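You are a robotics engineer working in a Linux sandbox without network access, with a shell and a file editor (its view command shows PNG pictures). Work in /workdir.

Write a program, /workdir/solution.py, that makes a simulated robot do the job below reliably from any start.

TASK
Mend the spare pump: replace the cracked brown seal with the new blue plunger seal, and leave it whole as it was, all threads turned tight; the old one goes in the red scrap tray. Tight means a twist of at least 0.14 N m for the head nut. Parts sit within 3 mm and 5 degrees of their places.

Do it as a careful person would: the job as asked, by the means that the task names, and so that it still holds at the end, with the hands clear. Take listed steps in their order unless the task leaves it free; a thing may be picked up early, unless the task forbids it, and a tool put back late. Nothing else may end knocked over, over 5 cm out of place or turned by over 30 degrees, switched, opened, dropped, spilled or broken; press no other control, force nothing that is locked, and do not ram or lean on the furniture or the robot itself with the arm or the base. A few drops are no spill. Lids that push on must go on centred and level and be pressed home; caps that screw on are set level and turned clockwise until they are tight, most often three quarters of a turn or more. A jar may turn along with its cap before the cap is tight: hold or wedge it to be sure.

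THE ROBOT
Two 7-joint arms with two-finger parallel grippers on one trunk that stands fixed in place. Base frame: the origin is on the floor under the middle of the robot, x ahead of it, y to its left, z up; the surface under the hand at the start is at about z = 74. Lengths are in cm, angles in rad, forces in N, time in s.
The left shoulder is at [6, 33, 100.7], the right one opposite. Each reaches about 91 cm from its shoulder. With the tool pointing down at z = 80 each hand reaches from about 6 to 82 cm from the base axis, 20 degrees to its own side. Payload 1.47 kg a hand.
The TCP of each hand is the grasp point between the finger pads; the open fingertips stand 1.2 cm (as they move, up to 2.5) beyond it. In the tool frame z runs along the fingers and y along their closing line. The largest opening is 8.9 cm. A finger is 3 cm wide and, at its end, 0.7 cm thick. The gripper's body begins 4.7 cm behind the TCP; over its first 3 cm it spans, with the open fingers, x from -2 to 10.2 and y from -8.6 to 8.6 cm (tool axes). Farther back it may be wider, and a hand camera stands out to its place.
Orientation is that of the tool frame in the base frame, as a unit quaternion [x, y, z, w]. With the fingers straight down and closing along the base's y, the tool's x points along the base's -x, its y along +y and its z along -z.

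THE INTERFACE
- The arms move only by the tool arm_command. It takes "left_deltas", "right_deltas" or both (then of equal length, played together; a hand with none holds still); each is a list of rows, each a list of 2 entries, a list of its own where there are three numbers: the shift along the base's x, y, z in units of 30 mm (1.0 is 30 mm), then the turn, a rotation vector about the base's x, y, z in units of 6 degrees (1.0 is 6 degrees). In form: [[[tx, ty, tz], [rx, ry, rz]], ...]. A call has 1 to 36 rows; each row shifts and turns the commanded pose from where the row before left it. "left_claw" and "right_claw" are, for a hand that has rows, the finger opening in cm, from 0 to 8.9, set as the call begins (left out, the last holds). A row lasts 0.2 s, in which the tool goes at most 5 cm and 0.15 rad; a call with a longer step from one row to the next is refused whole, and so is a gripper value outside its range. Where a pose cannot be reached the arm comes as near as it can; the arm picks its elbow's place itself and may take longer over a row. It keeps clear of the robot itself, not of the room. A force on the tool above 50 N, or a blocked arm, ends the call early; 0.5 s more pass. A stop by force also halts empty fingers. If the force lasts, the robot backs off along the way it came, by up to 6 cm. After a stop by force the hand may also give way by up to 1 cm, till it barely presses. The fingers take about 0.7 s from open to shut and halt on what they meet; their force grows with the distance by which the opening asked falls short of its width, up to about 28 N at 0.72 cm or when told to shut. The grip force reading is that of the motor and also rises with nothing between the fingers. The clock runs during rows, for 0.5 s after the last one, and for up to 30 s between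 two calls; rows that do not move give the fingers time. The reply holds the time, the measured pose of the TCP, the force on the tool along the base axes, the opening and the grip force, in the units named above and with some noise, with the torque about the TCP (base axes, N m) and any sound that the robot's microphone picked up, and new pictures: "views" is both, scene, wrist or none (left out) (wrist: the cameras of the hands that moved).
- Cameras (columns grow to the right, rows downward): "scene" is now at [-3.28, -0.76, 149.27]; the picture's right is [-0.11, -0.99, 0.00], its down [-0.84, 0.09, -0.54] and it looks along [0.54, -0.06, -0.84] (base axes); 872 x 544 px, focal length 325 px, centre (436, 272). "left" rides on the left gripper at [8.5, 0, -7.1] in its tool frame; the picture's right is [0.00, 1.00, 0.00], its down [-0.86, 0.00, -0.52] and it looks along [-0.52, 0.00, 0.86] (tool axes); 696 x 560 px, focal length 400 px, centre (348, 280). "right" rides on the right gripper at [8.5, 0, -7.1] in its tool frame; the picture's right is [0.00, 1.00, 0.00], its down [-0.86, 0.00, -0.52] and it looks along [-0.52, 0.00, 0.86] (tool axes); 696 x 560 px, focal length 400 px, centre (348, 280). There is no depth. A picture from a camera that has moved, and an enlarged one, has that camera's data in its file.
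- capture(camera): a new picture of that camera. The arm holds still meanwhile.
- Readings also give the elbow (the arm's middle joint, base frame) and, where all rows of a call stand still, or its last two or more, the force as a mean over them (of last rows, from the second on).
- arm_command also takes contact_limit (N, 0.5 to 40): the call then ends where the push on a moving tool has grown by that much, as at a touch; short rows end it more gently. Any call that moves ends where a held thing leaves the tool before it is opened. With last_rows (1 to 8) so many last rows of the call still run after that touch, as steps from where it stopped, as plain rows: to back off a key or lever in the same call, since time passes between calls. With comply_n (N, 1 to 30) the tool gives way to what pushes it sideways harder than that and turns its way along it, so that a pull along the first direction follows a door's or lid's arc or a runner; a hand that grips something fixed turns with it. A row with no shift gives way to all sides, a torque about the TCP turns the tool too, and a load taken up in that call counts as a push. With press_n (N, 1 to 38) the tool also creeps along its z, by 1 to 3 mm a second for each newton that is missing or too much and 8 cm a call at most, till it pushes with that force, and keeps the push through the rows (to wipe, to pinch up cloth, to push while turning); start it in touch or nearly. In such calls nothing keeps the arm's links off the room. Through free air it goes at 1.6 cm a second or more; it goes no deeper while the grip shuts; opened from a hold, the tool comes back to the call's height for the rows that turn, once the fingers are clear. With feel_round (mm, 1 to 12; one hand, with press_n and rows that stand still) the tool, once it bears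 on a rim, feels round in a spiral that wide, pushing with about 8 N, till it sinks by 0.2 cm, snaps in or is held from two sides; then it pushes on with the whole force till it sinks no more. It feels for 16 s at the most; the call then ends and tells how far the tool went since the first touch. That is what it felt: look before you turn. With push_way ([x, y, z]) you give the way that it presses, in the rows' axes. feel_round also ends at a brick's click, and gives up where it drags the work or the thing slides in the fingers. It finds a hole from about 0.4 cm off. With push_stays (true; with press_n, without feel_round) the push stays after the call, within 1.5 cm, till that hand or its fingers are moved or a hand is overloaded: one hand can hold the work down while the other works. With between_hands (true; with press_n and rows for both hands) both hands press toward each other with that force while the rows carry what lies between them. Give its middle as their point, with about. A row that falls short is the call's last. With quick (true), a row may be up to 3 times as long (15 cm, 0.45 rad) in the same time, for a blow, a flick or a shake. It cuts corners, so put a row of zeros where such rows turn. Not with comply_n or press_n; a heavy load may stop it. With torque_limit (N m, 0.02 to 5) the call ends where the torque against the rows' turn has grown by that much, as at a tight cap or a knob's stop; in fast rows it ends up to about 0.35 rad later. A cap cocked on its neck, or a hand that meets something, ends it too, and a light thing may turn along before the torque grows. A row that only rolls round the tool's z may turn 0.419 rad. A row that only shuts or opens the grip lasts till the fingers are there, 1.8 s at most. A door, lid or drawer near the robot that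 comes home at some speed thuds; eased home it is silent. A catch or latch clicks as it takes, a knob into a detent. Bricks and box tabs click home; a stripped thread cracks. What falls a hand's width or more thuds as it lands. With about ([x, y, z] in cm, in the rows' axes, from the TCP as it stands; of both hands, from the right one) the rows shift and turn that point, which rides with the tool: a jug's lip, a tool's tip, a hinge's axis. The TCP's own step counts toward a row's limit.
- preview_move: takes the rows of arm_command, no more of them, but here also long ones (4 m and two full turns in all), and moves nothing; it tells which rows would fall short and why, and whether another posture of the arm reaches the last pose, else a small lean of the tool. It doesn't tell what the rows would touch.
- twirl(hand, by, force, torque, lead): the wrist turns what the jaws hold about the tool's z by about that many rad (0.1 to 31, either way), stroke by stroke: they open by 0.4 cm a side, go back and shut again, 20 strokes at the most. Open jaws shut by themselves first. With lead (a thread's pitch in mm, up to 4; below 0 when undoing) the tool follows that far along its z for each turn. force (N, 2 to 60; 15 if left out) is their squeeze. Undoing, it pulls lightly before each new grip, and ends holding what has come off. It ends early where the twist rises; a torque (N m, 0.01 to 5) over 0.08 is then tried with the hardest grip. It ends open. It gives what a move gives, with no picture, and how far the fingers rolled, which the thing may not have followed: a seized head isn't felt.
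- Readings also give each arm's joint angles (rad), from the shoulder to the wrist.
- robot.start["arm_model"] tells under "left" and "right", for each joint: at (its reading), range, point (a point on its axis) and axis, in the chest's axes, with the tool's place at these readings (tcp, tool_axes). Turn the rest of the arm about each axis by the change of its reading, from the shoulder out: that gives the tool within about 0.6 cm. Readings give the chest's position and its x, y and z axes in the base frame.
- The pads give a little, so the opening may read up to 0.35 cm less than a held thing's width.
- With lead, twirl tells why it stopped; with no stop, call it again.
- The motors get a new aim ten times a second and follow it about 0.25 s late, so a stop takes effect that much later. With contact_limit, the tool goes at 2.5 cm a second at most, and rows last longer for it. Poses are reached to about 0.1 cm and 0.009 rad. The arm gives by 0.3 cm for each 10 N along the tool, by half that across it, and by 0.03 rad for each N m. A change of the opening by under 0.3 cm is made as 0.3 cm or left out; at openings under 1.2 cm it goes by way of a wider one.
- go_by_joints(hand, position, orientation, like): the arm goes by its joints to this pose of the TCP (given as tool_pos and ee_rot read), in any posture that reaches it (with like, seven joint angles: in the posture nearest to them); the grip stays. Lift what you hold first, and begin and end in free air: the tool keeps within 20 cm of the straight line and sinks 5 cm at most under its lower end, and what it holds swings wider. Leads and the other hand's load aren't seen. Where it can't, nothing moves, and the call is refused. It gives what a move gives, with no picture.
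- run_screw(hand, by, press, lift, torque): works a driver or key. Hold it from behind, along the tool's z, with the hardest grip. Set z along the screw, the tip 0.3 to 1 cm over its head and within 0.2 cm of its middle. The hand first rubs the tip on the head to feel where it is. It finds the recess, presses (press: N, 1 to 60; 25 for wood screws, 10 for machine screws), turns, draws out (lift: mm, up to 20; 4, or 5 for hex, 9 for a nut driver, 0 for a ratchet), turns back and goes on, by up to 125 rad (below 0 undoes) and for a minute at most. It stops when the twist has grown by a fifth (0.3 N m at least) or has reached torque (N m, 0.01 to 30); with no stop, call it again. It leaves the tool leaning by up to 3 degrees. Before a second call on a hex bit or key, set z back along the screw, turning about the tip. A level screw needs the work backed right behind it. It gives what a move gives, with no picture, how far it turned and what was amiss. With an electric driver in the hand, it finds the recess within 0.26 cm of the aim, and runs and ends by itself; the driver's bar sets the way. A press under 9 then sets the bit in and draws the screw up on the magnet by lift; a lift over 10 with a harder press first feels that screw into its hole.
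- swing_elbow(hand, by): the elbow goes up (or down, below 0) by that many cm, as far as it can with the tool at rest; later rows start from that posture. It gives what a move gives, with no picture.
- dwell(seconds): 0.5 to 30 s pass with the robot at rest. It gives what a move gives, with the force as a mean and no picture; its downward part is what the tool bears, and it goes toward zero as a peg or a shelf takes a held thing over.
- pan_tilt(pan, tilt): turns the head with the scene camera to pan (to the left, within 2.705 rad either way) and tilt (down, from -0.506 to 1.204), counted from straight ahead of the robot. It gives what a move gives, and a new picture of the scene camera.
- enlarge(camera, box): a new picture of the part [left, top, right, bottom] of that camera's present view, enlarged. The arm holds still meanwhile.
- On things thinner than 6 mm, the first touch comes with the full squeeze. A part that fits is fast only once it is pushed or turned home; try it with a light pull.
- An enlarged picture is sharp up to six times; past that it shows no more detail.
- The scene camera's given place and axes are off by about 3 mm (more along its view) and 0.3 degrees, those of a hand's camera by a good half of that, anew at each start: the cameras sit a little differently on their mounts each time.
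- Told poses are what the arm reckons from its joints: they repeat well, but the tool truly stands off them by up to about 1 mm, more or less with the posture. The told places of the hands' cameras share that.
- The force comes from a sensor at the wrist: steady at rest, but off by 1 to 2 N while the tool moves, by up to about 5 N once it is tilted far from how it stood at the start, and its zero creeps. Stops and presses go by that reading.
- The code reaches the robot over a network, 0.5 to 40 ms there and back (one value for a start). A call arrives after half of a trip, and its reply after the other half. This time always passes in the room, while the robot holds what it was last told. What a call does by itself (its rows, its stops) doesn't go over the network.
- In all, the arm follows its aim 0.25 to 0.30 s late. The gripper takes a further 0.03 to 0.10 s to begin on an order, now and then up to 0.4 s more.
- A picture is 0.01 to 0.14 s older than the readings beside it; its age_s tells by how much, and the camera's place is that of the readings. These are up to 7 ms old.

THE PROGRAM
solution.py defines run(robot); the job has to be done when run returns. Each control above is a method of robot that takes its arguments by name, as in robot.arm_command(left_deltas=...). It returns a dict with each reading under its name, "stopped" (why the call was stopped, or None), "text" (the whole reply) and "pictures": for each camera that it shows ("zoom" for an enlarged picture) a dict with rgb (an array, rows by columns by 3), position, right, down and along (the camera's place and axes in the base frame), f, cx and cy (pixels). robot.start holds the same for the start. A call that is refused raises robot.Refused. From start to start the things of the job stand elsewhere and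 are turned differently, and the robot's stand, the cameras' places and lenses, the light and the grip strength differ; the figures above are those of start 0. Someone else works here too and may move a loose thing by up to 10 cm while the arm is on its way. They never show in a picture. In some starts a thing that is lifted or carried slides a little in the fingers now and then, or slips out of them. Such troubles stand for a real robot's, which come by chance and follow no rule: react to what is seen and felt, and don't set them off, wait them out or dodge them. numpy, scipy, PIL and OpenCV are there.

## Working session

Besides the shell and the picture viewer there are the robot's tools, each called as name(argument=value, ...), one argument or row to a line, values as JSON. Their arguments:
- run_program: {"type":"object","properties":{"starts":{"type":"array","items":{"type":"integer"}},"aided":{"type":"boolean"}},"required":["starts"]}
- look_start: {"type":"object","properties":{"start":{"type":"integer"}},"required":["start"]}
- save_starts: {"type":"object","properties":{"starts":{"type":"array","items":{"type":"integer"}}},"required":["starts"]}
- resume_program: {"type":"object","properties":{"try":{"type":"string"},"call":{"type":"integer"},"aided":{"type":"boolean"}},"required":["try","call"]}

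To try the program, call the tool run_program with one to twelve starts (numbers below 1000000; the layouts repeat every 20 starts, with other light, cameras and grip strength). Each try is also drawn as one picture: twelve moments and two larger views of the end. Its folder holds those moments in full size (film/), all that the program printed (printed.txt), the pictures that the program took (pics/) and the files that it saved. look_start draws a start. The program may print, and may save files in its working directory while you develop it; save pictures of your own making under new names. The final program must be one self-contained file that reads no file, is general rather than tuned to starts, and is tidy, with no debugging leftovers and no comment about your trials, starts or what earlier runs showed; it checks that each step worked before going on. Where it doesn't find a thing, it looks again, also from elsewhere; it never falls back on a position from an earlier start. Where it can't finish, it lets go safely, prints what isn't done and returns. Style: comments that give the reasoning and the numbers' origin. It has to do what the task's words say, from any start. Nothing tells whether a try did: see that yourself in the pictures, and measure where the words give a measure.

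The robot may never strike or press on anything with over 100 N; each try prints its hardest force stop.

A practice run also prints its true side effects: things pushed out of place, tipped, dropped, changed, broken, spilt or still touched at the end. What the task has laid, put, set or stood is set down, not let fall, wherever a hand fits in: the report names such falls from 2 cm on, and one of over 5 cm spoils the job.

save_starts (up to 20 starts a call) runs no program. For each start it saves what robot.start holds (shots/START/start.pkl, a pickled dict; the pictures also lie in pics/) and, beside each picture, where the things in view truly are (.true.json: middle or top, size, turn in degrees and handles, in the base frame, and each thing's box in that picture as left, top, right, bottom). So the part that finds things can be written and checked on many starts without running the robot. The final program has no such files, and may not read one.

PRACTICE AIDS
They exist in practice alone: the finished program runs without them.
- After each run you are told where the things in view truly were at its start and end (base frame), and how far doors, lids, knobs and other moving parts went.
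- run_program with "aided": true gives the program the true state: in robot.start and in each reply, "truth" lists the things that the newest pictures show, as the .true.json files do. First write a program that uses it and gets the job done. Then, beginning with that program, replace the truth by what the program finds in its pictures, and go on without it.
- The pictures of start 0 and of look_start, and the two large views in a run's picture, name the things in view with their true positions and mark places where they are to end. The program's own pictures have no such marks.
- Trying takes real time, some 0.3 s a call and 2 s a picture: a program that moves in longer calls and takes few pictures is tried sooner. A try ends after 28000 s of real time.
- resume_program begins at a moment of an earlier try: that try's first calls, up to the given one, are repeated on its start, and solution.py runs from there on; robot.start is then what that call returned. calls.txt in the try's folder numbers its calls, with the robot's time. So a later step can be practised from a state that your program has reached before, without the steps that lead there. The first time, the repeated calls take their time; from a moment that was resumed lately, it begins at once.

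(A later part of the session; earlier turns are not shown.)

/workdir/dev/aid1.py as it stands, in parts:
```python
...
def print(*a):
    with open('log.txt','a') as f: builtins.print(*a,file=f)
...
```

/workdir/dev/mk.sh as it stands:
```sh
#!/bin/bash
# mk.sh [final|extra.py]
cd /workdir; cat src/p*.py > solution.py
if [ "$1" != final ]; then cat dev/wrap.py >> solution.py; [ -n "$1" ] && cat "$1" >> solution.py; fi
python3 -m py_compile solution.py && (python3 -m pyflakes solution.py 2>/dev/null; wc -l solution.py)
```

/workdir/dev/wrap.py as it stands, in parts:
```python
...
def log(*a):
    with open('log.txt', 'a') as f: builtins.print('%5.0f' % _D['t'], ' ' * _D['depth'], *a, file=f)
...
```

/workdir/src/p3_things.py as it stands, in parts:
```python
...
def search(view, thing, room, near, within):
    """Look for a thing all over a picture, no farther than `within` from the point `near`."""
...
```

```bash
cd /workdir && sed -n 305,328p src/p6_job.py; cat dev/off2.py; ls runs | tail -20; dev/mk.sh
```

```text
        nut.pose = pose

    # ----- the wrench

    def find_wrench(self, hand):
        """Measure the stand and the wrench in it, which may lean by a degree or two; False if it is empty."""
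        stand, wrench, handle = self.stand, self.wrench, self.wrench.shape[:1]
        self.travel(hand, stand.pose.at + UP * 19, np.array([180 + wrap(stand.pose.yaw + 90, 180), 0, 0]), WIDE)
        view = hand.look()
        guesses = [stand.pose.carrying(Pose(UP * STAND_FLOOR, turn(yaw))) for yaw in range(-30, 31, 3)]
        seen = fit(view, handle, scan(view, handle, guesses, 2), LEVEL_PLAY)
        there = seen.match > 0.4 and wrench.has_colour(view, seen)
        if there:
            view.hide(seen.place(handle[0].corners * [1.05, 1.3, 1]))  # or its edge passes for the stand's
        pose = settle(view, stand, [stand.pose.carrying(Pose(ORIGIN, turn(yaw))) for yaw in (-3, 0, 3)], 2)
        if pose is None:
            raise Trouble('the wrench stand is not to be seen')
        stand.pose, foot = pose, pose.at + UP * STAND_FLOOR
        if there:
            wrench.pose = Pose(foot, Rotation.from_rotvec(np.cross(UP, seen.at - foot) / HANDLE).as_matrix() @ seen.R)
        return there

    def recover_wrench(self, hand):
        """After a fall, find the wrench and stand it on its socket where that hand can take it."""
import sys,pickle,glob,os,time,json
for _f in sorted(glob.glob('/workdir/src/p*.py')): exec(compile(open(_f).read(),_f,'exec'))
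np.set_printoptions(precision=2,suppress=True,linewidth=170)
def load(run,tag):
    f=sorted(glob.glob('/workdir/runs/%s/shot_*[0-9]_%s.pkl'%(run,tag))); return pickle.load(open(f[0],'rb')) if f else None
def tru(T,name,near=None):
    c=[dict(t,centre=t.get('centre') or t['top']) for t in T if name in t['name']]
    if near is not None: c.sort(key=lambda t:np.linalg.norm(np.array(t['centre'])-near))
    return c[0] if c else None
def overlay(view,items,box=None,w=700,pad=15,text=''):
    px=[view.outline(s,p)[1] for s,p in items if p is not None]
    if box is None and sum(map(len,px)):
        a=np.concatenate(px); c=(a.min(0)+a.max(0))/2; h=(a.max(0)-a.min(0)).max()/2+pad; box=[c[0]-h,c[1]-h,c[0]+h,c[1]+h]
    if box is None or box==0: box=[0,0,view.rgb.shape[1],view.rgb.shape[0]]
    k=w/(box[2]-box[0]); M=np.array([[k,0,-k*box[0]],[0,k,-k*box[1]]])
    im=cv2.warpAffine(view.rgb.astype(np.uint8)[:,:,::-1],M,(w,int(k*(box[3]-box[1])+.5)),flags=cv2.INTER_CUBIC)
    for a in px:
        for q in a: cv2.circle(im,tuple(((q-box[:2])*k*8).round().astype(int).tolist()),6,(255,0,255),-1,cv2.LINE_AA,3)
    cv2.putText(im,text,(3,14),0,0.45,(0,255,255),1)
    return im
def sheet(ims,cols):
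    h=max(i.shape[0] for i in ims); w=max(i.shape[1] for i in ims); o=np.zeros((-(-len(ims)//cols)*h,cols*w,3),np.uint8)
    for k,i in enumerate(ims): o[k//cols*h:k//cols*h+i.shape[0],k%cols*w:k%cols*w+i.shape[1]]=i
    cv2.imwrite('/tmp/a.png',o)
def start(s):
    st=pickle.load(open(f'/workdir/shots/{s}/start.pkl','rb')); T=[]
    for f in sorted(glob.glob(f'/workdir/shots/{s}/pics/*.true.json')):
        j=json.load(open(f)); T+=j if isinstance(j,list) else j['things']
    return st,T
def V(run,n):
    p=pickle.load(open(glob.glob('/workdir/runs/%s/v%03d.pkl'%(run,n))[0],'rb')); p['rgb']=cv2.imdecode(p['rgb'],1)
    v=View(p,p['white'],Pose(*p['camera']) if 'camera' in p else None); v.p=p; return v
023_start3
023_start8
024_start3
025_start3
026_start3
027_start3
028_start3
029_start11
029_start14
029_start3
029_start8
030_start0
030_start1
030_start11
030_start2
030_start4
030_start5
030_start6
030_start8
031_start5
1697 solution.py
```

View /workdir/start0/pics/000_scene.png

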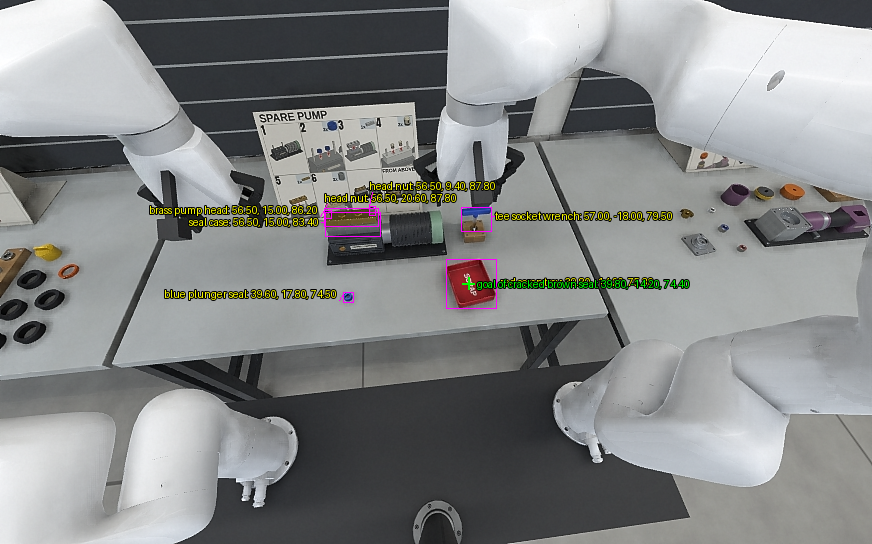

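run_program(
  starts=[1,4,8,11],
  aided=true,
)

```text
start 1: the program ran to its end; ended at 1121 s after 402 calls; force stops 0; side effects: none; picture: runs/032_start1/film.png
truly, at the start (base frame, cm): blue plunger seal middle [50.5, -11.0, 74.5], turned 66.0 degrees; seal case middle [61.5, 0.0, 83.4], turned -90.0 degrees; brass pump head middle [61.5, 0.0, 86.2], turned -90.0 degrees; head nut middle [61.5, 5.6, 87.8], turned -90.0 degrees; head nut middle [61.5, -5.6, 87.8], turned -90.0 degrees; red scrap tray top [46.0, -36.0, 74.4], turned -90.0 degrees; tee socket wrench middle [62.0, -33.0, 79.5], turned -90.0 degrees; red scrap tray middle [46.0, -36.0, 75.3], turned -90.0 degrees
truly, at the end (base frame, cm): seal case middle [61.6, 0.0, 83.4], turned -90.0 degrees; brass pump head middle [61.6, 0.0, 86.2], turned -90.0 degrees; head nut middle [61.5, 5.6, 87.8], turned -113.0 degrees; head nut middle [61.5, -5.6, 87.8], turned -170.0 degrees; cracked brown seal middle [45.9, -36.1, 74.9], turned -125.0 degrees; red scrap tray top [46.0, -36.0, 74.4], turned -90.0 degrees; red scrap tray middle [46.0, -36.0, 75.3], turned -90.0 degrees
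The pump is mended.

start 4: the program ran to its end; ended at 1237 s after 500 calls; force stops 0; side effects: none; picture: runs/032_start4/film.png
truly, at the start (base frame, cm): blue plunger seal middle [22.3, -8.7, 74.5], turned -116.0 degrees; seal case middle [46.5, 5.0, 83.4], turned -90.0 degrees; brass pump head middle [46.5, 5.0, 86.2], turned -90.0 degrees; head nut middle [46.5, 10.6, 87.8], turned -90.0 degrees; head nut middle [46.5, -0.6, 87.8], turned -90.0 degrees; red scrap tray top [34.2, -26.2, 74.4], turned 150.0 degrees; tee socket wrench middle [47.0, -28.0, 79.5], turned -90.0 degrees; red scrap tray middle [34.2, -26.2, 75.3], turned 150.0 degrees
truly, at the end (base frame, cm): seal case middle [46.5, 5.0, 83.4], turned -90.0 degrees; brass pump head middle [46.5, 5.0, 86.2], turned -90.0 degrees; head nut middle [46.5, 10.6, 87.8], turned -111.0 degrees; head nut middle [46.5, -0.6, 87.8], turned -168.0 degrees; cracked brown seal middle [34.4, -26.0, 74.9], turned -89.0 degrees; red scrap tray top [34.2, -26.2, 74.4], turned 150.0 degrees; tee socket wrench middle [47.0, -27.9, 79.5], turned -90.0 degrees; red scrap tray middle [34.2, -26.2, 75.3], turned 150.0 degrees
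The pump is mended.

start 8: the program ran to its end; ended at 1270 s after 497 calls; force stops 0; side effects: none; picture: runs/032_start8/film.png
truly, at the start (base frame, cm): blue plunger seal middle [60.2, 5.2, 74.5], turned -82.0 degrees; seal case middle [51.5, 0.0, 83.4], turned -90.0 degrees; brass pump head middle [51.5, 0.0, 86.2], turned -90.0 degrees; head nut middle [51.5, 5.6, 87.8], turned -90.0 degrees; head nut middle [51.5, -5.6, 87.8], turned -90.0 degrees; red scrap tray top [32.7, -31.8, 74.4], turned 60.0 degrees; tee socket wrench middle [52.0, -33.0, 79.5], turned -90.0 degrees; red scrap tray middle [32.7, -31.8, 75.3], turned 60.0 degrees
truly, at the end (base frame, cm): seal case middle [51.5, 0.0, 83.4], turned -90.0 degrees; brass pump head middle [51.5, 0.1, 86.2], turned -90.0 degrees; head nut middle [51.5, 5.6, 87.8], turned -111.0 degrees; head nut middle [51.5, -5.6, 87.8], turned -172.0 degrees; cracked brown seal middle [32.7, -31.8, 74.9], turned -89.0 degrees; red scrap tray top [32.7, -31.8, 74.4], turned 60.0 degrees; red scrap tray middle [32.7, -31.8, 75.3], turned 60.0 degrees; tee socket wrench middle [52.0, -33.0, 79.5], turned -90.0 degrees
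The pump is mended.

start 11: the program ran to its end; ended at 1050 s after 337 calls; force stops 0; side effects: none; picture: runs/032_start11/film.png
truly, at the start (base frame, cm): blue plunger seal middle [62.5, -13.5, 74.5], turned -10.0 degrees; seal case middle [46.5, 5.0, 83.4], turned -90.0 degrees; brass pump head middle [46.5, 5.0, 86.2], turned -90.0 degrees; head nut middle [46.5, 10.6, 87.8], turned -90.0 degrees; head nut middle [46.5, -0.6, 87.8], turned -90.0 degrees; red scrap tray top [31.0, -31.0, 74.4], turned -90.0 degrees; tee socket wrench middle [47.0, -28.0, 79.5], turned -90.0 degrees; red scrap tray middle [31.0, -31.0, 75.3], turned -90.0 degrees
truly, at the end (base frame, cm): seal case middle [46.5, 5.0, 83.4], turned -90.0 degrees; brass pump head middle [46.5, 5.0, 86.2], turned -90.0 degrees; head nut middle [46.5, 10.6, 87.8], turned -112.0 degrees; head nut middle [46.5, -0.6, 87.8], turned -171.0 degrees; cracked brown seal middle [31.0, -31.0, 74.9], turned -87.0 degrees; red scrap tray top [31.0, -31.0, 74.4], turned -90.0 degrees; red scrap tray middle [31.0, -31.0, 75.3], turned -90.0 degrees; tee socket wrench middle [47.0, -28.1, 79.5], turned -90.0 degrees
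The pump is mended.
```

```bash
cd /workdir && for s in 1 4 8 11; do echo "--- $s"; grep -E '!!|STOP|CRASH|Error|PREVIEW|SOUND|END' runs/032_start$s/log.txt | cut -c1-200; done; ls runs/032_start1
```

```text
--- 1
  520    STOP arm_command stopped in row 8 (left hand): the held thing left the tool; the commanded pose is now the measured one
 1121  END cpu 28
--- 4
 1237  END cpu 30
--- 8
  732   !! ease_down Trouble('the head with the seal case does not go down into its place')
 1270  END cpu 54
--- 11
 1050  END cpu 28
calls.txt
ck01.pkl
ck02.pkl
ck03.pkl
ck04.pkl
ck05.pkl
ck06.pkl
ck07.pkl
ck08.pkl
ck09.pkl
ck10.pkl
ck11.pkl
ck12.pkl
ck13.pkl
film
film.png
log.txt
pics
printed.txt
solution.py
v000.pkl
v001.pkl
v002.pkl
v003.pkl
v004.pkl
v005.pkl
v006.pkl
v007.pkl
v008.pkl
v009.pkl
v010.pkl
v011.pkl
v012.pkl
v013.pkl
v014.pkl
v015.pkl
v016.pkl
v017.pkl
v018.pkl
v019.pkl
v020.pkl
v021.pkl
v022.pkl
v023.pkl
v024.pkl
v025.pkl
v026.pkl
v027.pkl
v028.pkl
v029.pkl
v030.pkl
v031.pkl
v032.pkl
v033.pkl
```

View /workdir/runs/032_start4/film.png

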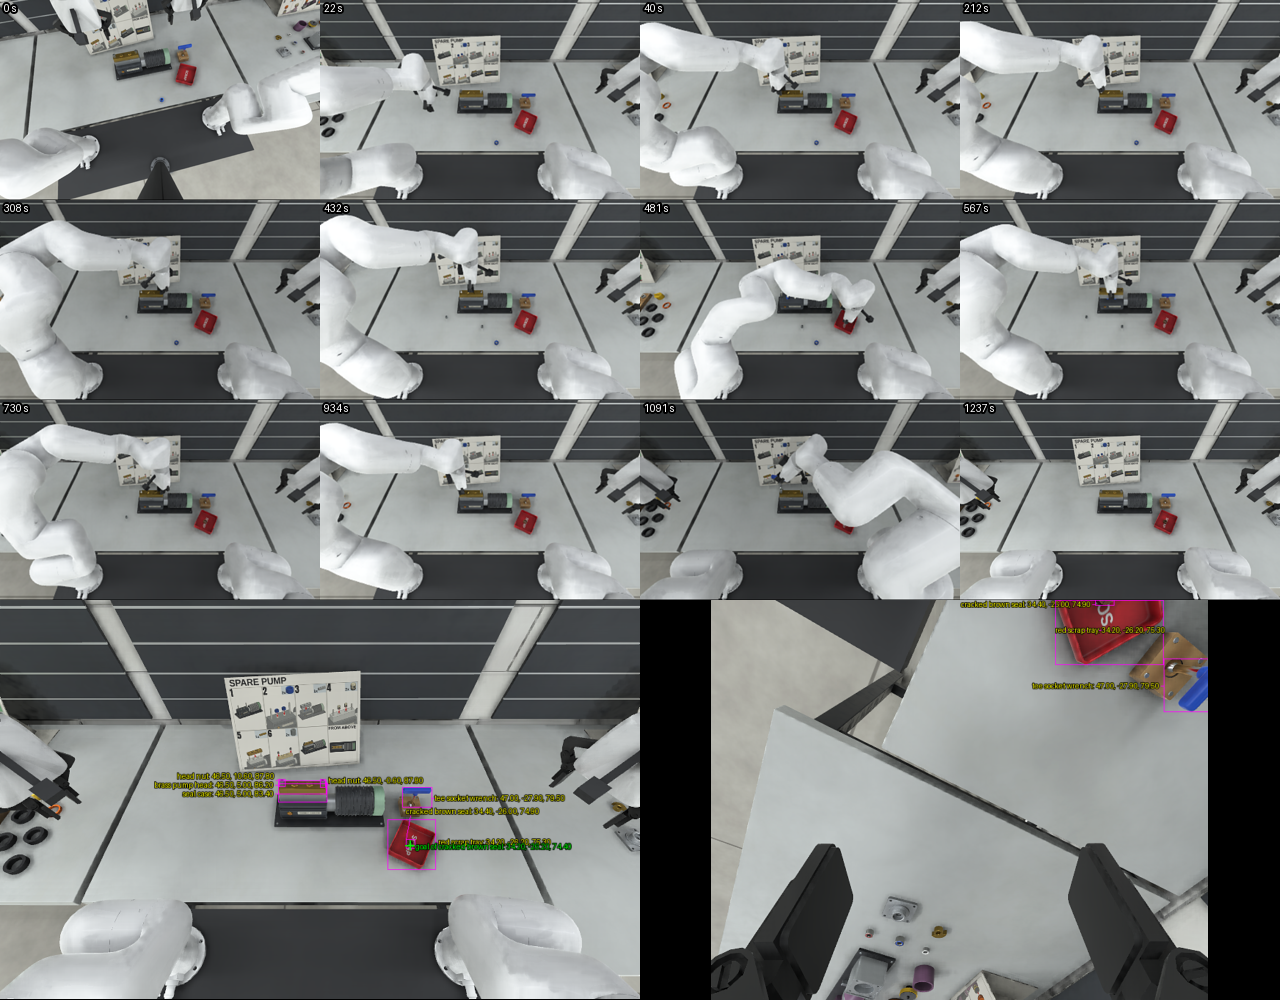

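```bash
cd /workdir && for s in 1 4 8 11; do echo "--- $s"; grep -E '== step' runs/032_start$s/log.txt | awk '{printf "%s:%s ", $4, $6}'; echo; done; awk '/== step 8/,/== step 9/' runs/032_start8/log.txt | sed 's/  */ /g' | cut -c1-190 | head -70
```

```text
--- 1
1:13 2:26 3:46 4:67 5:86 6:92 7:124 8:170 9:201 10:232 11:262 12:300 13:318 
--- 4
1:13 2:26 3:46 4:67 5:86 6:92 7:119 8:163 9:194 10:226 11:256 12:335 13:456 
--- 8
1:17 2:30 3:50 4:71 5:90 6:96 7:124 8:169 9:355 10:386 11:417 12:454 13:473 
--- 11
1:13 2:26 3:46 4:67 5:86 6:92 7:120 8:167 9:200 10:231 11:261 12:295 13:313 
 534 == step 8 call 169
 534 > replace_stack
 534 > take case [51.5 5.6 93.8] [51.49 -5.6 93.8 ]
 534 > pick case (L R)
 534 best_grip case (L R) -> (L ([51.45 21.02 75.5 ] 4.20 90.16 0 0 0) [51.45 21.02 77.14] [90.16 0. 0. ]) 
 541 see v21 case -> False P[51.45 21.01 74.05] y-89.8 t0.4 m0.91 ERR [-0.05 0.03 0.05] yaw 0 tilt 0
 541 > hunt case
 558 see v22 case 60 -> True P[51.46 21.11 74. ] y-89.9 t0.0 m0.70 ERR [-0.04 0.11 -0. ] yaw 0 tilt 0
 558 best_grip case (L R) -> (L ([51.46 21.11 75.45] 4.20 90.06 0 0 0) [51.46 21.11 77.09] [90.06 0. 0. ]) 
 564 see v23 case -> True P[51.53 21.03 74. ] y-91.0 t0.0 m0.45 ERR [ 0.03 0.03 -0. ] yaw -1 tilt 0
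 564 best_grip case (L R) -> (L ([51.53 21.03 75.45] 4.20 89.01 0 0 0) [51.53 21.03 77.09] [89.01 0. 0. ]) 
 571 . L to [51.53 21.03 77.09] is [51.57 21.08 77. ] [89. 0.1 0.1] F [ 0.4 -0.6 0.5] tw -0.01 
 573 shut_on L case [51.53 21.03 75.45] 4.20 -> None hold P[ 0.07 -0. 3.01] y0.0 t0.2 m0.45 open 4.20 ERR [ 0.02 0.03 -0. ] yaw -1 tilt 0
 574 . L to [51.54 21.04 78.57] is [51.55 21.09 78.49] [89. 0.1 0.1] F [ 0.1 -0.5 -10.2] tw -0.02 
 578 check_hold L -> None hold P[ 0.07 -0. 3.01] y0.0 t0.2 m0.45 open 4.20 ERR [0.01 0.02 0.05] yaw -0 tilt 0
 578 > ease_down L P[51.49 0. 81.8 ] y-90.1 t0.0 m0.00 6.50 0.08
 585 . L to [51.49 0.06 92.11] is [51.52 0.04 92. ] [89.9 0.3 0. ] F [ -0.2 -0.4 -10.2] tw -0.01 
 590 . L to [51.5 0.06 84.62] is [51.54 0.09 89.67] [90. 0.3 0. ] F [ 0. -0.1 -10.5] tw -0.02 TOUCH
 599 . L to [51.51 0.07 84.53] is [51.56 0.09 85.2 ] [90. 0.3 0. ] F [-0.8 -0.2 -7.6] tw -0.07 TOUCH
 602 . L to [51.47 0.09 84.56] is [51.43 0.1 85.2 ] [90. 0.3 0. ] F [ 0. 0. -8.5] tw -0.01 TOUCH
 606 . L to [51.47 0.09 84.56] is [51.42 0.12 85.2 ] [90. 0.3 0. ] F [ 0.8 -0.7 -7.9] tw -0.10 TOUCH
 609 . L to [51.42 0.12 84.56] is [51.43 0.13 85.21] [90. 0.3 0. ] F [-0.5 -0.1 -8.4] tw -0.01 TOUCH
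 613 . L to [51.39 0.14 84.56] is [51.43 0.15 85.21] [90. 0.3 0. ] F [-0.4 0.3 -7.8] tw -0.05 TOUCH
 616 . L to [51.42 0.12 84.56] is [51.42 0.07 85.22] [90. 0.3 0. ] F [-0.3 0.1 -6.6] tw 0.03 TOUCH
 619 . L to [51.42 0.1 84.56] is [51.43 0.11 85.23] [90. 0.3 0. ] F [-0.5 -0.3 -8. ] tw -0.08 TOUCH
 623 . L to [51.37 0.13 84.56] is [51.42 0.14 85.24] [89.9 0.3 0. ] F [ 0.7 -0.6 -7.3] tw -0.05 TOUCH
 626 . L to [51.44 0.18 84.56] is [51.42 0.14 85.24] [89.9 0.3 -0. ] F [ 0.8 -0.9 -7.9] tw 0.07 TOUCH
 630 . L to [51.4 0.19 84.56] is [51.45 0.14 85.26] [89.9 0.3 -0. ] F [ 1.8 -1.5 -7.1] tw 0.14 TOUCH
 633 . L to [51.48 0.17 84.56] is [51.45 0.14 85.27] [89.9 0.3 -0. ] F [-0.8 -0.3 -6.7] tw 0.05 TOUCH
 637 . L to [51.45 0.16 84.56] is [51.45 0.14 85.27] [89.9 0.3 -0. ] F [ 1.4 -1.7 -8.3] tw -0.07 TOUCH
 640 . L to [51.46 0.14 84.56] is [51.45 0.14 85.28] [89.9 0.3 0. ] F [ 0.2 -0.7 -8.5] tw -0.13 TOUCH
 643 . L to [51.44 0.16 84.56] is [51.45 0.14 85.29] [89.9 0.3 0. ] F [ 0.9 -2.1 -7.1] tw 0.02 TOUCH
 647 . L to [51.48 0.07 84.56] is [51.46 0.14 85.3 ] [89.9 0.3 0. ] F [-0.2 -1.2 -7.4] tw -0.03 TOUCH
 650 . L to [51.45 0.11 84.56] is [51.46 0.14 85.31] [90. 0.3 0. ] F [-0.2 -0.7 -7.2] tw -0.04 TOUCH
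 654 . L to [51.45 0.11 84.56] is [51.45 0.15 85.33] [90. 0.3 0. ] F [-0.1 -1. -8.5] tw -0.11 TOUCH
 657 . L to [51.42 0.15 84.56] is [51.44 0.15 85.33] [90. 0.3 0. ] F [ 1.9 -1.8 -7.7] tw -0.01 TOUCH
 661 . L to [51.49 0.15 84.56] is [51.44 0.15 85.34] [89.9 0.3 0. ] F [ 2. -2.4 -9.6] tw -0.11 TOUCH
 664 . L to [51.46 0.16 84.56] is [51.44 0.15 85.35] [89.9 0.3 0. ] F [ 0.6 -1.9 -7.1] tw -0.09 TOUCH
 668 . L to [51.45 0.16 84.56] is [51.44 0.15 85.36] [89.9 0.3 0. ] F [-0.2 -0.5 -7. ] tw -0.01 TOUCH
 671 . L to [51.45 0.15 84.56] is [51.45 0.15 85.36] [90. 0.3 0. ] F [ 1.5 -1.8 -9.9] tw -0.11 TOUCH
 675 . L to [51.43 0.16 84.56] is [51.44 0.15 85.37] [90. 0.3 0.1] F [ 0.6 -1.6 -8.6] tw -0.17 TOUCH
 678 . L to [51.44 0.14 84.56] is [51.44 0.15 85.38] [89.9 0.3 0. ] F [ 1.8 -2.9 -9.7] tw -0.18 TOUCH
 682 . L to [51.44 0.14 84.56] is [51.43 0.14 85.4 ] [89.9 0.3 0. ] F [ 1.3 -1.4 -8.3] tw 0.10 TOUCH
 685 . L to [51.42 0.15 84.56] is [51.44 0.14 85.41] [89.9 0.3 0. ] F [ 0.5 -1.6 -8.9] tw -0.06 TOUCH
 688 . L to [51.42 0.14 84.56] is [51.43 0.14 85.41] [89.9 0.3 0. ] F [ 0.8 -1.4 -7.6] tw -0.19 TOUCH
 692 . L to [51.49 0.12 84.56] is [51.43 0.14 85.42] [89.9 0.3 0. ] F [ 0.5 -1.5 -6.8] tw -0.04 TOUCH
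 695 . L to [51.46 0.12 84.56] is [51.43 0.14 85.43] [89.9 0.3 0. ] F [ 0.5 -1.1 -8.5] tw 0.02 TOUCH
 699 . L to [51.44 0.12 84.56] is [51.45 0.08 85.46] [90. 0.3 0. ] F [ 0. -1.2 -9.4] tw -0.03 TOUCH
 702 . L to [51.45 0.09 84.56] is [51.44 0.11 85.46] [90. 0.3 0. ] F [ 0.1 0.1 -7.9] tw 0.02 TOUCH
 706 . L to [51.41 0.12 84.56] is [51.45 0.15 85.44] [90. 0.3 0. ] F [ 0.2 -0.5 -8.4] tw -0.07 TOUCH
 709 . L to [51.41 0.14 84.56] is [51.45 0.15 85.45] [90. 0.3 0. ] F [ 0.9 -1.8 -8.4] tw -0.14 TOUCH
 712 . L to [51.48 0.11 84.56] is [51.44 0.05 85.46] [89.9 0.3 0. ] F [ 0.3 -0.8 -8. ] tw -0.05 TOUCH
 716 . L to [51.48 0.08 84.56] is [51.44 0.07 85.46] [90. 0.3 0. ] F [ 0.3 -0.3 -8. ] tw -0.05 TOUCH
 719 . L to [51.47 0.06 84.56] is [51.45 0.09 85.47] [89.9 0.3 0. ] F [-0.5 -0.2 -7.2] tw 0.02 TOUCH
 722 . L to [51.44 0.07 84.56] is [51.45 0.1 85.48] [90. 0.3 0. ] F [ 0.5 -1.5 -10.1] tw -0.07 TOUCH
 726 . L to [51.44 0.08 84.56] is [51.45 0.06 85.49] [90. 0.3 0. ] F [-0.7 0.4 -6.4] tw 0.01 TOUCH
 729 . L to [51.45 0.05 84.56] is [51.45 0.06 85.5 ] [90. 0.3 0.1] F [ 0.3 -0.8 -8.5] tw -0.07 TOUCH
 732 !! ease_down Trouble('the head with the seal case does not go down into its place')
 732 > regroup the head with the seal case does not go down into its place
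 732 > park L
 732 > set_down L [51.52 21. 74. ] [89.99 0.27 0. ]
 739 . L to [51.52 21.06 76.42] is [51.52 21.1 77.72] [90. 0.3 0. ] F [-1. -0.6 -7.6] tw 0.03 TOUCH
 742 > replace_stack
 742 > take case [51.5 5.6 93.8] [51.49 -5.6 93.8 ]
 742 > pick case (L R)
 742 best_grip case (L R) -> (L ([51.52 21.04 76.16] 4.20 90.00 0 0 0) [51.52 21.04 77.8 ] [90. 0. 0.]) 
 744 see v25 case -> True P[51.54 21.03 73.99] y-90.0 t0.0 m0.85 ERR [-0.06 0.03 -0.01] yaw 0 tilt 0
 744 best_grip case (L R) -> (L ([51.54 21.03 75.44] 4.20 90.04 0 0 0) [51.54 21.03 77.08] [90.04 0. 0. ]) 
 750 . L to [51.54 21.03 77.08] is [51.56 21.03 77.05] [90. -0.1 0. ] F [-0.3 -0.7 -0.2] tw -0.02 
 751 shut_on L case [51.54 21.03 75.44] 4.20 -> None hold P[-0.03 -0. 3.06] y-0.0 t0.2 m0.85 open 4.20 ERR [-0.04 0.03 -0.01] yaw -0 tilt 0
```

```bash
cd /workdir && awk '/== step 11/,/== step 13/' runs/032_start4/log.txt | sed 's/  */ /g' | cut -c1-170 | head -120
```

```text
 952 == step 11 call 256
 952 > tighten 1
 952 > take_wrench R
 962 find_wrench R -> True P[ 47.05 -28.02 74. ] y90.3 t0.0 m0.93 P[ 47.05 -28.02 74.35] y90.7 t0.3 m0.00
 972 . R to [ 47.06 -28.63 84.55] is [ 47.03 -28.62 84.61] [90.5 40. 0.2] F [0.3 0.3 0.4] tw 0.02 
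 973 shut_on R wrench [ 47.02 -27.99 83.78] 1.60 -> None hold P[ 6.16 -0. 8.24] y180.0 t40.3 m0.00 open 1.61 ERR [-0.01 -0. -0.1 ] yaw 0 tilt 0
 975 . R to [ 47.06 -28.63 88.31] is [ 47.07 -28.63 88.31] [90.5 40. 0.2] F [ 0.3 0.2 -0.5] tw 0.01 
 975 > dock R nut 15.79 60 0 1.60
 981 measure_wrench R v30 -> None hold P[6.11 0. 8.3 ] y179.5 t39.7 m0.70 open 1.61 ERR [ 0.02 -0.03 -0.09] yaw 0 tilt 0
 983 > ease_down R P[46.4 -0.82 87.15] y77.4 t0.0 m0.00 1.60 0.05
 984 . R to [46.28 -1.41 99.84] is [46.3 -1.41 99.94] [77. 39.7 0.1] F [ 0.5 0.4 -0.3] tw 0.02 
 988 . R to [46.28 -1.41 97.15] is [46.34 -1.4 98.84] [77. 39.6 0.2] F [0.4 0.5 0.9] tw 0.01 TOUCH
 992 . R to [46.26 -1.38 97.2 ] is [46.26 -1.35 98.83] [77. 39.7 0.1] F [0.3 0.7 1.1] tw 0.00 TOUCH
 997 . R to [46.27 -1.46 97.12] is [46.29 -1.45 98.82] [77.1 39.7 0. ] F [0.2 0.6 1.1] tw 0.01 TOUCH
 1001 . R to [46.32 -1.35 97.22] is [46.39 -1.36 98.8 ] [77.1 39.7 0. ] F [0.4 0.7 0.7] tw 0.01 TOUCH
 1006 . R to [46.21 -1.42 97.21] is [46.25 -1.42 98.83] [76.8 39.6 0.2] F [0.7 0.6 0.8] tw 0.01 TOUCH
 1010 . R to [46.34 -1.44 97.23] is [46.38 -1.41 98.83] [77.1 39.7 0. ] F [0.4 0.3 0.9] tw 0.02 TOUCH
 1014 . R to [46.25 -1.32 97.14] is [46.2 -1.3 98.81] [77.1 39.7 0.1] F [0.4 0.5 0.9] tw 0.01 TOUCH
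 1019 . R to [46.23 -1.49 97.14] is [46.27 -1.48 98.82] [77.1 39.7 0.1] F [0.4 0.6 0.6] tw 0.01 TOUCH
 1023 . R to [46.37 -1.37 97.2 ] is [46.35 -1.38 98.82] [77. 39.7 0. ] F [0.4 0.9 0.7] tw 0.01 TOUCH
 1027 . R to [46.17 -1.37 97.21] is [46.18 -1.39 98.81] [76.9 39.7 0.1] F [0.6 0.4 0.5] tw 0.02 TOUCH
 1032 . R to [46.31 -1.5 97.19] is [46.27 -1.47 98.82] [77.1 39.7 0.1] F [0.4 0.5 0.4] tw 0.00 TOUCH
 1036 . R to [46.31 -1.29 97.2 ] is [46.32 -1.25 98.67] [77. 39.7 0.1] F [0.8 1.6 0.1] tw -0.01 TOUCH
 1041 . R to [46.32 -1.23 97.23] is [46.37 -1.21 97.22] [77.1 39.8 0. ] F [0.1 0.5 1.2] tw 0.00 
 1043 . R to [46.47 -0.61 87.08] is [46.47 -0.6 87.07] [73. 39.8 0.1] F [ 0.9 1.9 -0.3] tw 0.01 
 1044 . R to [46.47 -0.61 87.08] is [46.45 -0.58 87.08] [69.1 39.8 0.1] F [-0.4 2.2 0.7] tw 0.24 
 1046 . R to [46.46 -0.61 87.08] is [46.42 -0.6 87.1 ] [65. 39.8 0.1] F [ 1.1 0.5 -0.2] tw 0.37 
 1047 . R to [46.46 -0.61 87.08] is [46.44 -0.62 87.06] [69. 39.8 0.1] F [ 0.4 0.5 -0.3] tw 0.00 
 1049 . R to [ 46.25 -1.19 100.67] is [ 46.23 -1.21 100.66] [68.9 39.8 0.2] F [ 0.4 0.5 -0.5] tw -0.01 
 1049 == step 12 call 335
 1049 > tighten 0
 1049 > dock R nut 15.92 60 0 1.60
 1052 measure_wrench R v31 -> None hold P[ 6.06 -0. 8.37] y179.7 t39.3 m0.66 open 1.61 ERR [-0.09 0.05 -0.07] yaw 1 tilt 0
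 1054 > ease_down R P[46.35 10.4 87.13] y75.4 t0.0 m0.00 1.60 0.05
 1055 . R to [46.18 9.81 99.84] is [46.21 9.77 99.84] [75.2 39.3 -0.1] F [ 0.5 0.6 -0.3] tw 0.01 
 1058 . R to [46.19 9.81 97.21] is [46.22 9.77 98.83] [75.2 39.3 -0.1] F [0.4 0.5 0.8] tw 0.01 TOUCH
 1063 . R to [46.16 9.83 97.2 ] is [46.21 9.79 98.83] [75.2 39.3 -0.1] F [0.6 0.7 0.5] tw 0.00 TOUCH
 1067 . R to [46.19 9.77 97.12] is [46.17 9.78 98.84] [75.2 39.3 -0.1] F [0.3 0.6 1. ] tw 0.00 TOUCH
 1072 . R to [46.23 9.86 97.19] is [46.23 9.86 98.83] [75.3 39.3 -0.1] F [0.6 0.6 1.1] tw 0.01 TOUCH
 1076 . R to [46.11 9.8 97.2 ] is [46.11 9.8 98.82] [75.2 39.3 -0.1] F [0.2 0.5 0.7] tw 0.01 TOUCH
 1080 . R to [46.25 9.78 97.22] is [46.26 9.79 98.88] [75.3 39.3 -0.2] F [0.3 0.7 0.7] tw 0.00 TOUCH
 1085 . R to [46.18 9.9 97.22] is [46.19 9.91 98.85] [75.3 39.2 -0.2] F [0.6 0.5 0.8] tw 0.01 TOUCH
 1089 . R to [46.15 9.73 97.22] is [46.18 9.75 98.84] [75. 39.3 0.1] F [0.5 0.7 0.5] tw 0.00 TOUCH
 1093 . R to [46.27 9.85 97.22] is [46.3 9.82 98.84] [75.3 39.3 -0.1] F [0.4 0.9 0.9] tw 0.01 TOUCH
 1098 . R to [46.08 9.85 97.21] is [46.07 9.85 98.83] [75.3 39.3 -0.1] F [0.3 0.5 0.9] tw 0.00 TOUCH
 1102 . R to [46.22 9.72 97.22] is [46.19 9.71 98.85] [75.3 39.2 -0.2] F [0.4 0.7 1. ] tw 0.01 TOUCH
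 1106 . R to [46.22 9.92 97.22] is [46.21 9.93 98.84] [75.3 39.2 -0.2] F [0.5 0.7 0.8] tw 0.01 TOUCH
 1110 . R to [46.08 9.76 97.24] is [46.1 9.75 98.82] [75.1 39.3 -0.1] F [0.4 0.7 0.9] tw 0.01 TOUCH
 1115 . R to [46.31 9.79 97.2 ] is [46.33 9.8 98.84] [75.1 39.3 0.1] F [0.5 0.6 1. ] tw 0.01 TOUCH
 1119 . R to [46.11 9.91 97.2 ] is [46.14 9.92 98.81] [75.3 39.3 -0.1] F [0.4 0.6 1. ] tw 0.02 TOUCH
 1123 . R to [46.16 9.68 97.16] is [46.17 9.72 98.83] [75.3 39.2 -0.2] F [0.4 0.8 1.1] tw -0.01 TOUCH
 1128 . R to [46.29 9.9 97.2 ] is [46.29 9.91 98.85] [75.3 39.2 -0.2] F [0.4 0.5 0.7] tw 0.01 TOUCH
 1132 . R to [46.05 9.82 97.12] is [46.11 9.83 98.84] [75.3 39.3 -0.1] F [0.5 0.8 1.2] tw 0.01 TOUCH
 1136 . R to [46.29 9.71 97.2 ] is [46.3 9.69 98.81] [75.3 39.3 -0.1] F [0.5 1. 1. ] tw 0.01 TOUCH
 1141 . R to [46.18 9.96 97.14] is [46.15 9.94 98.83] [75.3 39.3 -0.1] F [0.5 0.6 1.3] tw 0.02 TOUCH
 1145 . R to [46.08 9.69 97.25] is [46.07 9.72 98.82] [75.1 39.3 -0. ] F [0.6 0.9 0.9] tw 0.01 TOUCH
 1150 . R to [46.34 9.83 97.2 ] is [46.35 9.82 98.85] [75.1 39.3 -0. ] F [0.6 0.9 0.9] tw 0.01 TOUCH
 1154 . R to [46.05 9.91 97.21] is [46.05 9.89 98.84] [75.1 39.3 -0. ] F [0.7 1. 0.9] tw 0.01 TOUCH
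 1158 . R to [46.21 9.65 97.21] is [46.24 9.69 98.83] [75.1 39.3 -0. ] F [0.7 1.1 0.7] tw 0.01 TOUCH
 1162 . R to [46.28 9.97 97.22] is [46.34 9.94 98.83] [75.2 39.2 -0.1] F [0.4 0.7 1. ] tw 0.00 TOUCH
 1166 . R to [46.01 9.76 97.2 ] is [46.02 9.79 99.11] [75.2 39.3 -0.1] F [0.6 0.9 0.9] tw 0.02 TOUCH
 1173 . R to [46.35 9.74 97.2 ] is [46.3 9.76 97.51] [75.2 39.3 -0.1] F [0. 0.9 0.6] tw 0.03 TOUCH
 1175 . R to [46.5 10.34 87.33] is [46.45 10.39 87.32] [71.3 39.2 -0. ] F [-1.1 2.4 0.2] tw 0.10 
 1176 . R to [46.49 10.34 87.33] is [46.45 10.41 87.32] [68.2 39.2 -0.1] F [-0.9 4.1 1.1] tw 0.27 
 1177 . R to [46.47 10.36 87.32] is [46.42 10.42 87.32] [64.2 39.2 -0.1] F [-0.2 4.8 0.1] tw 0.42 
 1179 . R to [46.47 10.37 87.32] is [46.49 10.39 87.33] [67.4 39.2 -0.1] F [-0.9 2.2 -1.1] tw 0.01 
 1181 . R to [ 46.23 9.83 100.94] is [ 46.21 9.78 100.91] [67.4 39.2 -0.1] F [ 0.6 0.5 -0.5] tw 0.00 
 1181 == step 13 call 456
```

```bash
cd /workdir && awk '/== step 13/,/END/' runs/032_start1/log.txt | sed 's/  */ /g' | cut -c1-170 | head -40;  awk '/== step 7/,/== step 8/' runs/032_start1/log.txt | sed 's/  */ /g' | cut -c1-170 | head -40
```

```text
 1020 == step 13 call 318
 1020 > return_wrench
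 1020 > dock R stand 90.09 180 0.35 2.40
 1027 measure_wrench R v32 -> None hold P[ 6.01 -0.03 8.42] y179.5 t38.7 m0.73 open 1.60 ERR [-0.02 -0.04 -0.07] yaw 0 tilt 1
 1030 > ease_down R P[ 61.96 -33.12 74.35] y89.9 t0.0 m0.00 2.40 0.05
 1031 . R to [ 61.96 -33.7 87.87] is [ 61.87 -33.7 87.81] [89.4 38.7 0.3] F [-0.1 0. 0.4] tw 0.01 
 1034 . R to [ 61.94 -33.7 84.5 ] is [ 61.95 -33.7 87.04] [89.3 38.7 0.3] F [0. 0.4 1.1] tw 0.00 TOUCH
 1038 . R to [ 61.93 -33.67 84.37] is [ 61.93 -33.67 87.02] [89.3 38.7 0.3] F [-0.4 0.5 1.5] tw -0.03 TOUCH
 1043 . R to [ 61.95 -33.75 84.37] is [ 61.95 -33.76 87.04] [89.3 38.8 0.3] F [0. 0.4 1.6] tw 0.01 TOUCH
 1047 . R to [ 61.99 -33.65 84.4 ] is [ 61.98 -33.64 87.02] [89.5 38.6 0.1] F [-0.4 0.1 1.5] tw -0.02 TOUCH
 1051 . R to [ 61.88 -33.71 84.41] is [ 61.92 -33.74 87. ] [89.3 38.8 0.3] F [-0.4 0.2 1.4] tw -0.02 TOUCH
 1056 . R to [ 62.02 -33.74 84.38] is [ 62.05 -33.7 87.02] [89.3 38.6 0.3] F [-0.2 0.2 1.3] tw 0.02 TOUCH
 1060 . R to [ 61.93 -33.61 84.42] is [ 61.96 -33.6 87. ] [89.3 38.6 0.3] F [-0.7 0.2 1.2] tw -0.05 TOUCH
 1064 . R to [ 61.92 -33.78 84.45] is [ 61.95 -33.8 87. ] [89.5 38.8 0.1] F [-0.6 0.1 1.7] tw -0.01 TOUCH
 1069 . R to [ 62.05 -33.67 84.45] is [ 62.05 -33.68 87. ] [89.5 38.8 0.1] F [-0.2 0.2 1.6] tw 0.01 TOUCH
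 1073 . R to [ 61.86 -33.66 84.46] is [ 61.87 -33.7 87.01] [89.3 38.6 0.3] F [0. 0. 1.4] tw 0.02 TOUCH
 1077 . R to [ 62. -33.8 84.44] is [ 62.02 -33.79 87.04] [89.3 38.6 0.3] F [-0.3 0.1 1.1] tw -0.01 TOUCH
 1082 . R to [ 61.99 -33.58 84.45] is [ 62.04 -33.55 86.99] [89.3 38.8 0.3] F [-0.5 0. 1.9] tw -0.01 TOUCH
 1086 . R to [ 61.85 -33.76 84.43] is [ 61.87 -33.72 86.99] [89.3 38.8 0.3] F [-0.4 0.4 1.3] tw 0.00 TOUCH
 1090 . R to [ 62.08 -33.72 84.43] is [ 62.11 -33.73 87. ] [89.4 38.7 0.2] F [-0.2 0. 1.3] tw -0.01 TOUCH
 1095 . R to [ 61.87 -33.59 84.44] is [ 61.91 -33.57 87.01] [89.4 38.7 0.2] F [-0.3 -0.1 1.2] tw -0.02 TOUCH
 1099 . R to [ 61.94 -33.84 84.46] is [ 61.95 -33.87 87.02] [89.4 38.7 0.2] F [-0.1 0.1 1.4] tw 0.01 TOUCH
 1106 . R to [ 62.06 -33.61 84.43] is [ 62.1 -33.56 84.62] [89.4 38.7 0.2] F [-0.6 0.2 3.4] tw 0.03 
 1116 find_wrench R -> True P[ 62.05 -33.01 74. ] y90.0 t0.0 m0.95 P[ 62.05 -33.01 74.35] y89.5 t0.4 m0.00
 1121 END cpu 28
 484 == step 7 call 124
 484 > fit_new_seal
 484 > take blue [61.55 -2.13 92.8 ]
 484 > pick blue (L R)
 484 best_grip blue (L R) -> (L ([ 50.62 -11.51 74.55] 2.15 30.38 0 0 0.00) [ 50.62 -11.51 76.75] [30.38 0. 0. ]) 
 496 see v15 blue -> True P[ 50.49 -11. 74. ] y-0.8 t0.0 m0.96 ERR [-0.01 -0. 0.05] yaw -0 tilt 0
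 496 best_grip blue (L R) -> (L ([ 50.49 -11. 74.55] 2.15 29.25 0 0 0.00) [ 50.49 -11. 76.75] [29.25 0. 0. ]) 
 501 . L to [ 50.49 -11. 76.75] is [ 50.54 -10.97 76.78] [29.3 -0.1 -0.1] F [ 0.2 0.1 -0.1] tw 0.00 
 503 shut_on L blue [ 50.49 -11. 74.55] 2.15 -> None hold P[0.07 0. 2.8 ] y-149.8 t0.2 m0.96 open 1.89 ERR [-0. -0.01 -0.05] yaw -0 tilt 0
 504 . L to [ 50.5 -11. 78.26] is [ 50.53 -10.93 78.3 ] [29.3 -0.1 -0.1] F [ 0.2 0.5 -0.2] tw -0.01 
 505 > slip_over_plunger L P[61.55 -2.13 81.8 ] y-90.0 t0.0 m0.00
 516 check_hold L -> None hold P[0.07 0. 2.8 ] y-149.8 t0.2 m0.96 open 1.89 ERR [ 0.02 0.08 -0.01] yaw 0 tilt 0
 520 STOP arm_command stopped in row 8 (left hand): the held thing left the tool; the commanded pose is now the measured one
 520 . L to [61.58 -2.01 84.65] is [61.59 -2.01 85.83] [60. 0. 0.] F [-0.8 0.9 2.7] tw -0.01 
 527 seal_on v19 blue 2.10 -> P[61.5 -2.06 81.8 ] y-87.3 t0.0 m0.46 
 534 . L to [61.5 -2.06 85.02] is [61.56 -2.04 85.47] [60. 0.1 0. ] F [-2.1 2.1 5.7] tw 0.00 
 535 == step 8 call 170
```

```bash
cd /workdir && cat > dev/pecks.py <<'EOF'
import re,sys,glob
import numpy as np
num=lambda s:np.array([float(x) for x in re.findall(r'-?\d+\.?\d*',s)])
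for pat in sys.argv[1:]:
  for f in sorted(glob.glob('/workdir/runs/%s*/log.txt'%pat)):
    L=open(f).read().split('\n'); out=[]; stand=None
    for i,l in enumerate(L):
        if 'find_wrench' in l and '->' in l and stand is None: stand=num(re.search(r'P\[(.*?)\]',l).group(1))
        if '> ease_down' in l:
            g=num(re.search(r'P\[(.*?)\]',l).group(1)); j=i+1; ind=len(l)-len(l[5:].lstrip()); P=[]
            while j<len(L) and L[j][5:].lstrip().startswith('.') and len(L[j])-len(L[j][5:].lstrip())>ind:
                P.append(num(re.search(r'is \[(.*?)\]',L[j]).group(1))); T=num(re.search(r'to \[(.*?)\]',L[j]).group(1))
                if len(P)==1: T0=T
                j+=1
            d=(P[-1]-T0)[:2]
            kind={'6.50':'stack','1.60':'sock','2.40':'stand'}.get(l.split()[-2],'nut')
            s='%s n%d (%.2f %.2f)'%(kind,len(P)-1,*d)
            if kind=='sock': s+=' z%.2f'%(g[2]-87)
            if kind=='stand' and stand is not None: s+=' above(%.2f %.2f)'%tuple((stand-g)[:2])
            out.append(s)
    print(f.split('/')[-2][:3],f.split('/')[-2][9:],' | '.join(out))
EOF
python3 dev/pecks.py 029 030 032; grep -h "nut_on" runs/03[02]*/log.txt | grep -v True | grep -oE "87\.[0-9]+|86\.[0-9]+" | sort | uniq -c | awk '{printf "%s:%s ",$2,$1}'
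```

```text
029 11 nut n1 (0.03 0.03) | nut n1 (-0.03 0.01) | nut n1 (0.02 0.02) | nut n1 (0.05 -0.06) | nut n1 (0.03 0.02) | nut n1 (0.07 -0.05) | nut n2 (-0.08 0.04) | nut n1 (0.02 -0.01) | nut n1 (0.00 0.02) | nut n1 (0.03 0.03)
029 14 nut n1 (-0.02 0.00) | nut n1 (-0.02 -0.01) | nut n1 (0.00 0.00) | nut n1 (0.02 0.08) | nut n1 (0.02 0.02) | nut n1 (0.00 0.07)
029 3 nut n1 (-0.03 0.00) | nut n1 (-0.01 0.00) | nut n1 (-0.02 -0.02) | nut n1 (-0.02 0.01) | nut n1 (0.05 0.03) | nut n1 (0.02 0.02) | nut n1 (0.03 0.02)
029 8 nut n1 (-0.01 0.07) | nut n1 (-0.03 -0.03) | nut n3 (0.01 0.04) | nut n1 (0.02 0.09) | nut n1 (0.03 0.01) | nut n24 (-0.55 -0.47) | nut n1 (0.06 0.01) | nut n1 (0.02 0.02) | nut n1 (0.00 0.04) | nut n1 (0.00 -0.03) | nut n1 (0.06 0.04)
030 0 nut n1 (0.02 -0.03) | nut n1 (0.03 0.03) | nut n1 (0.01 -0.01) | nut n1 (0.01 0.04) | nut n1 (0.05 0.02) | nut n2 (0.13 0.06)
030 1 
030 11 nut n1 (0.05 0.06) | nut n1 (0.01 -0.02)
030 2 nut n2 (-0.02 0.01) | nut n3 (-0.05 0.01) | nut n3 (-0.07 0.04) | nut n2 (0.09 0.11) | nut n1 (0.02 0.06) | nut n23 (0.24 0.01) | nut n1 (0.02 0.03)
030 4 
030 5 nut n1 (0.00 0.02) | nut n1 (-0.02 0.00) | nut n1 (0.02 0.03) | nut n1 (0.02 -0.02) | nut n1 (0.02 0.03) | nut n23 (0.19 -0.05) | nut n1 (0.03 0.01)
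030 6 nut n1 (0.01 -0.04) | nut n1 (0.00 0.02) | nut n3 (0.00 0.04) | nut n1 (0.00 -0.06) | nut n1 (0.06 0.05) | nut n1 (0.07 -0.01)
030 8 nut n3 (0.03 0.12) | nut n1 (-0.01 -0.06) | nut n1 (0.00 -0.01)
032 1 stack n1 (0.04 0.00) | nut n1 (-0.01 -0.01) | nut n1 (-0.01 0.01) | sock n2 (-0.02 0.06) z0.05 | sock n1 (0.00 0.05) z-0.01 | stand n17 (0.14 0.14) above(0.09 0.11)
032 11 stack n1 (0.00 0.02) | nut n1 (-0.02 0.00) | nut n1 (-0.01 -0.04) | sock n1 (0.03 0.02) z-0.01 | sock n1 (-0.02 0.04) z-0.05 | stand n2 (0.02 0.01) above(0.41 0.07)
032 4 stack n1 (0.04 0.03) | nut n1 (-0.04 -0.04) | nut n1 (0.00 -0.01) | sock n13 (0.09 0.20) z0.15 | sock n27 (0.12 -0.05) z0.13 | stand n7 (-0.01 0.11) above(0.11 0.04)
032 8 stack n40 (-0.04 0.00) | stack n1 (0.03 -0.04) | nut n1 (-0.02 -0.02) | nut n1 (0.01 0.03) | sock n2 (0.03 0.06) z-0.01 | sock n1 (0.02 0.05) z-0.03 | stand n2 (0.02 0.04) above(0.06 0.06)
86.93:1 86.94:1 86.95:5 86.96:3 86.97:10 86.99:16 87.01:4 87.02:2 87.03:1 87.05:1 87.08:1 87.09:1 87.11:1 87.12:1 87.13:1 87.14:2 87.15:1 
```

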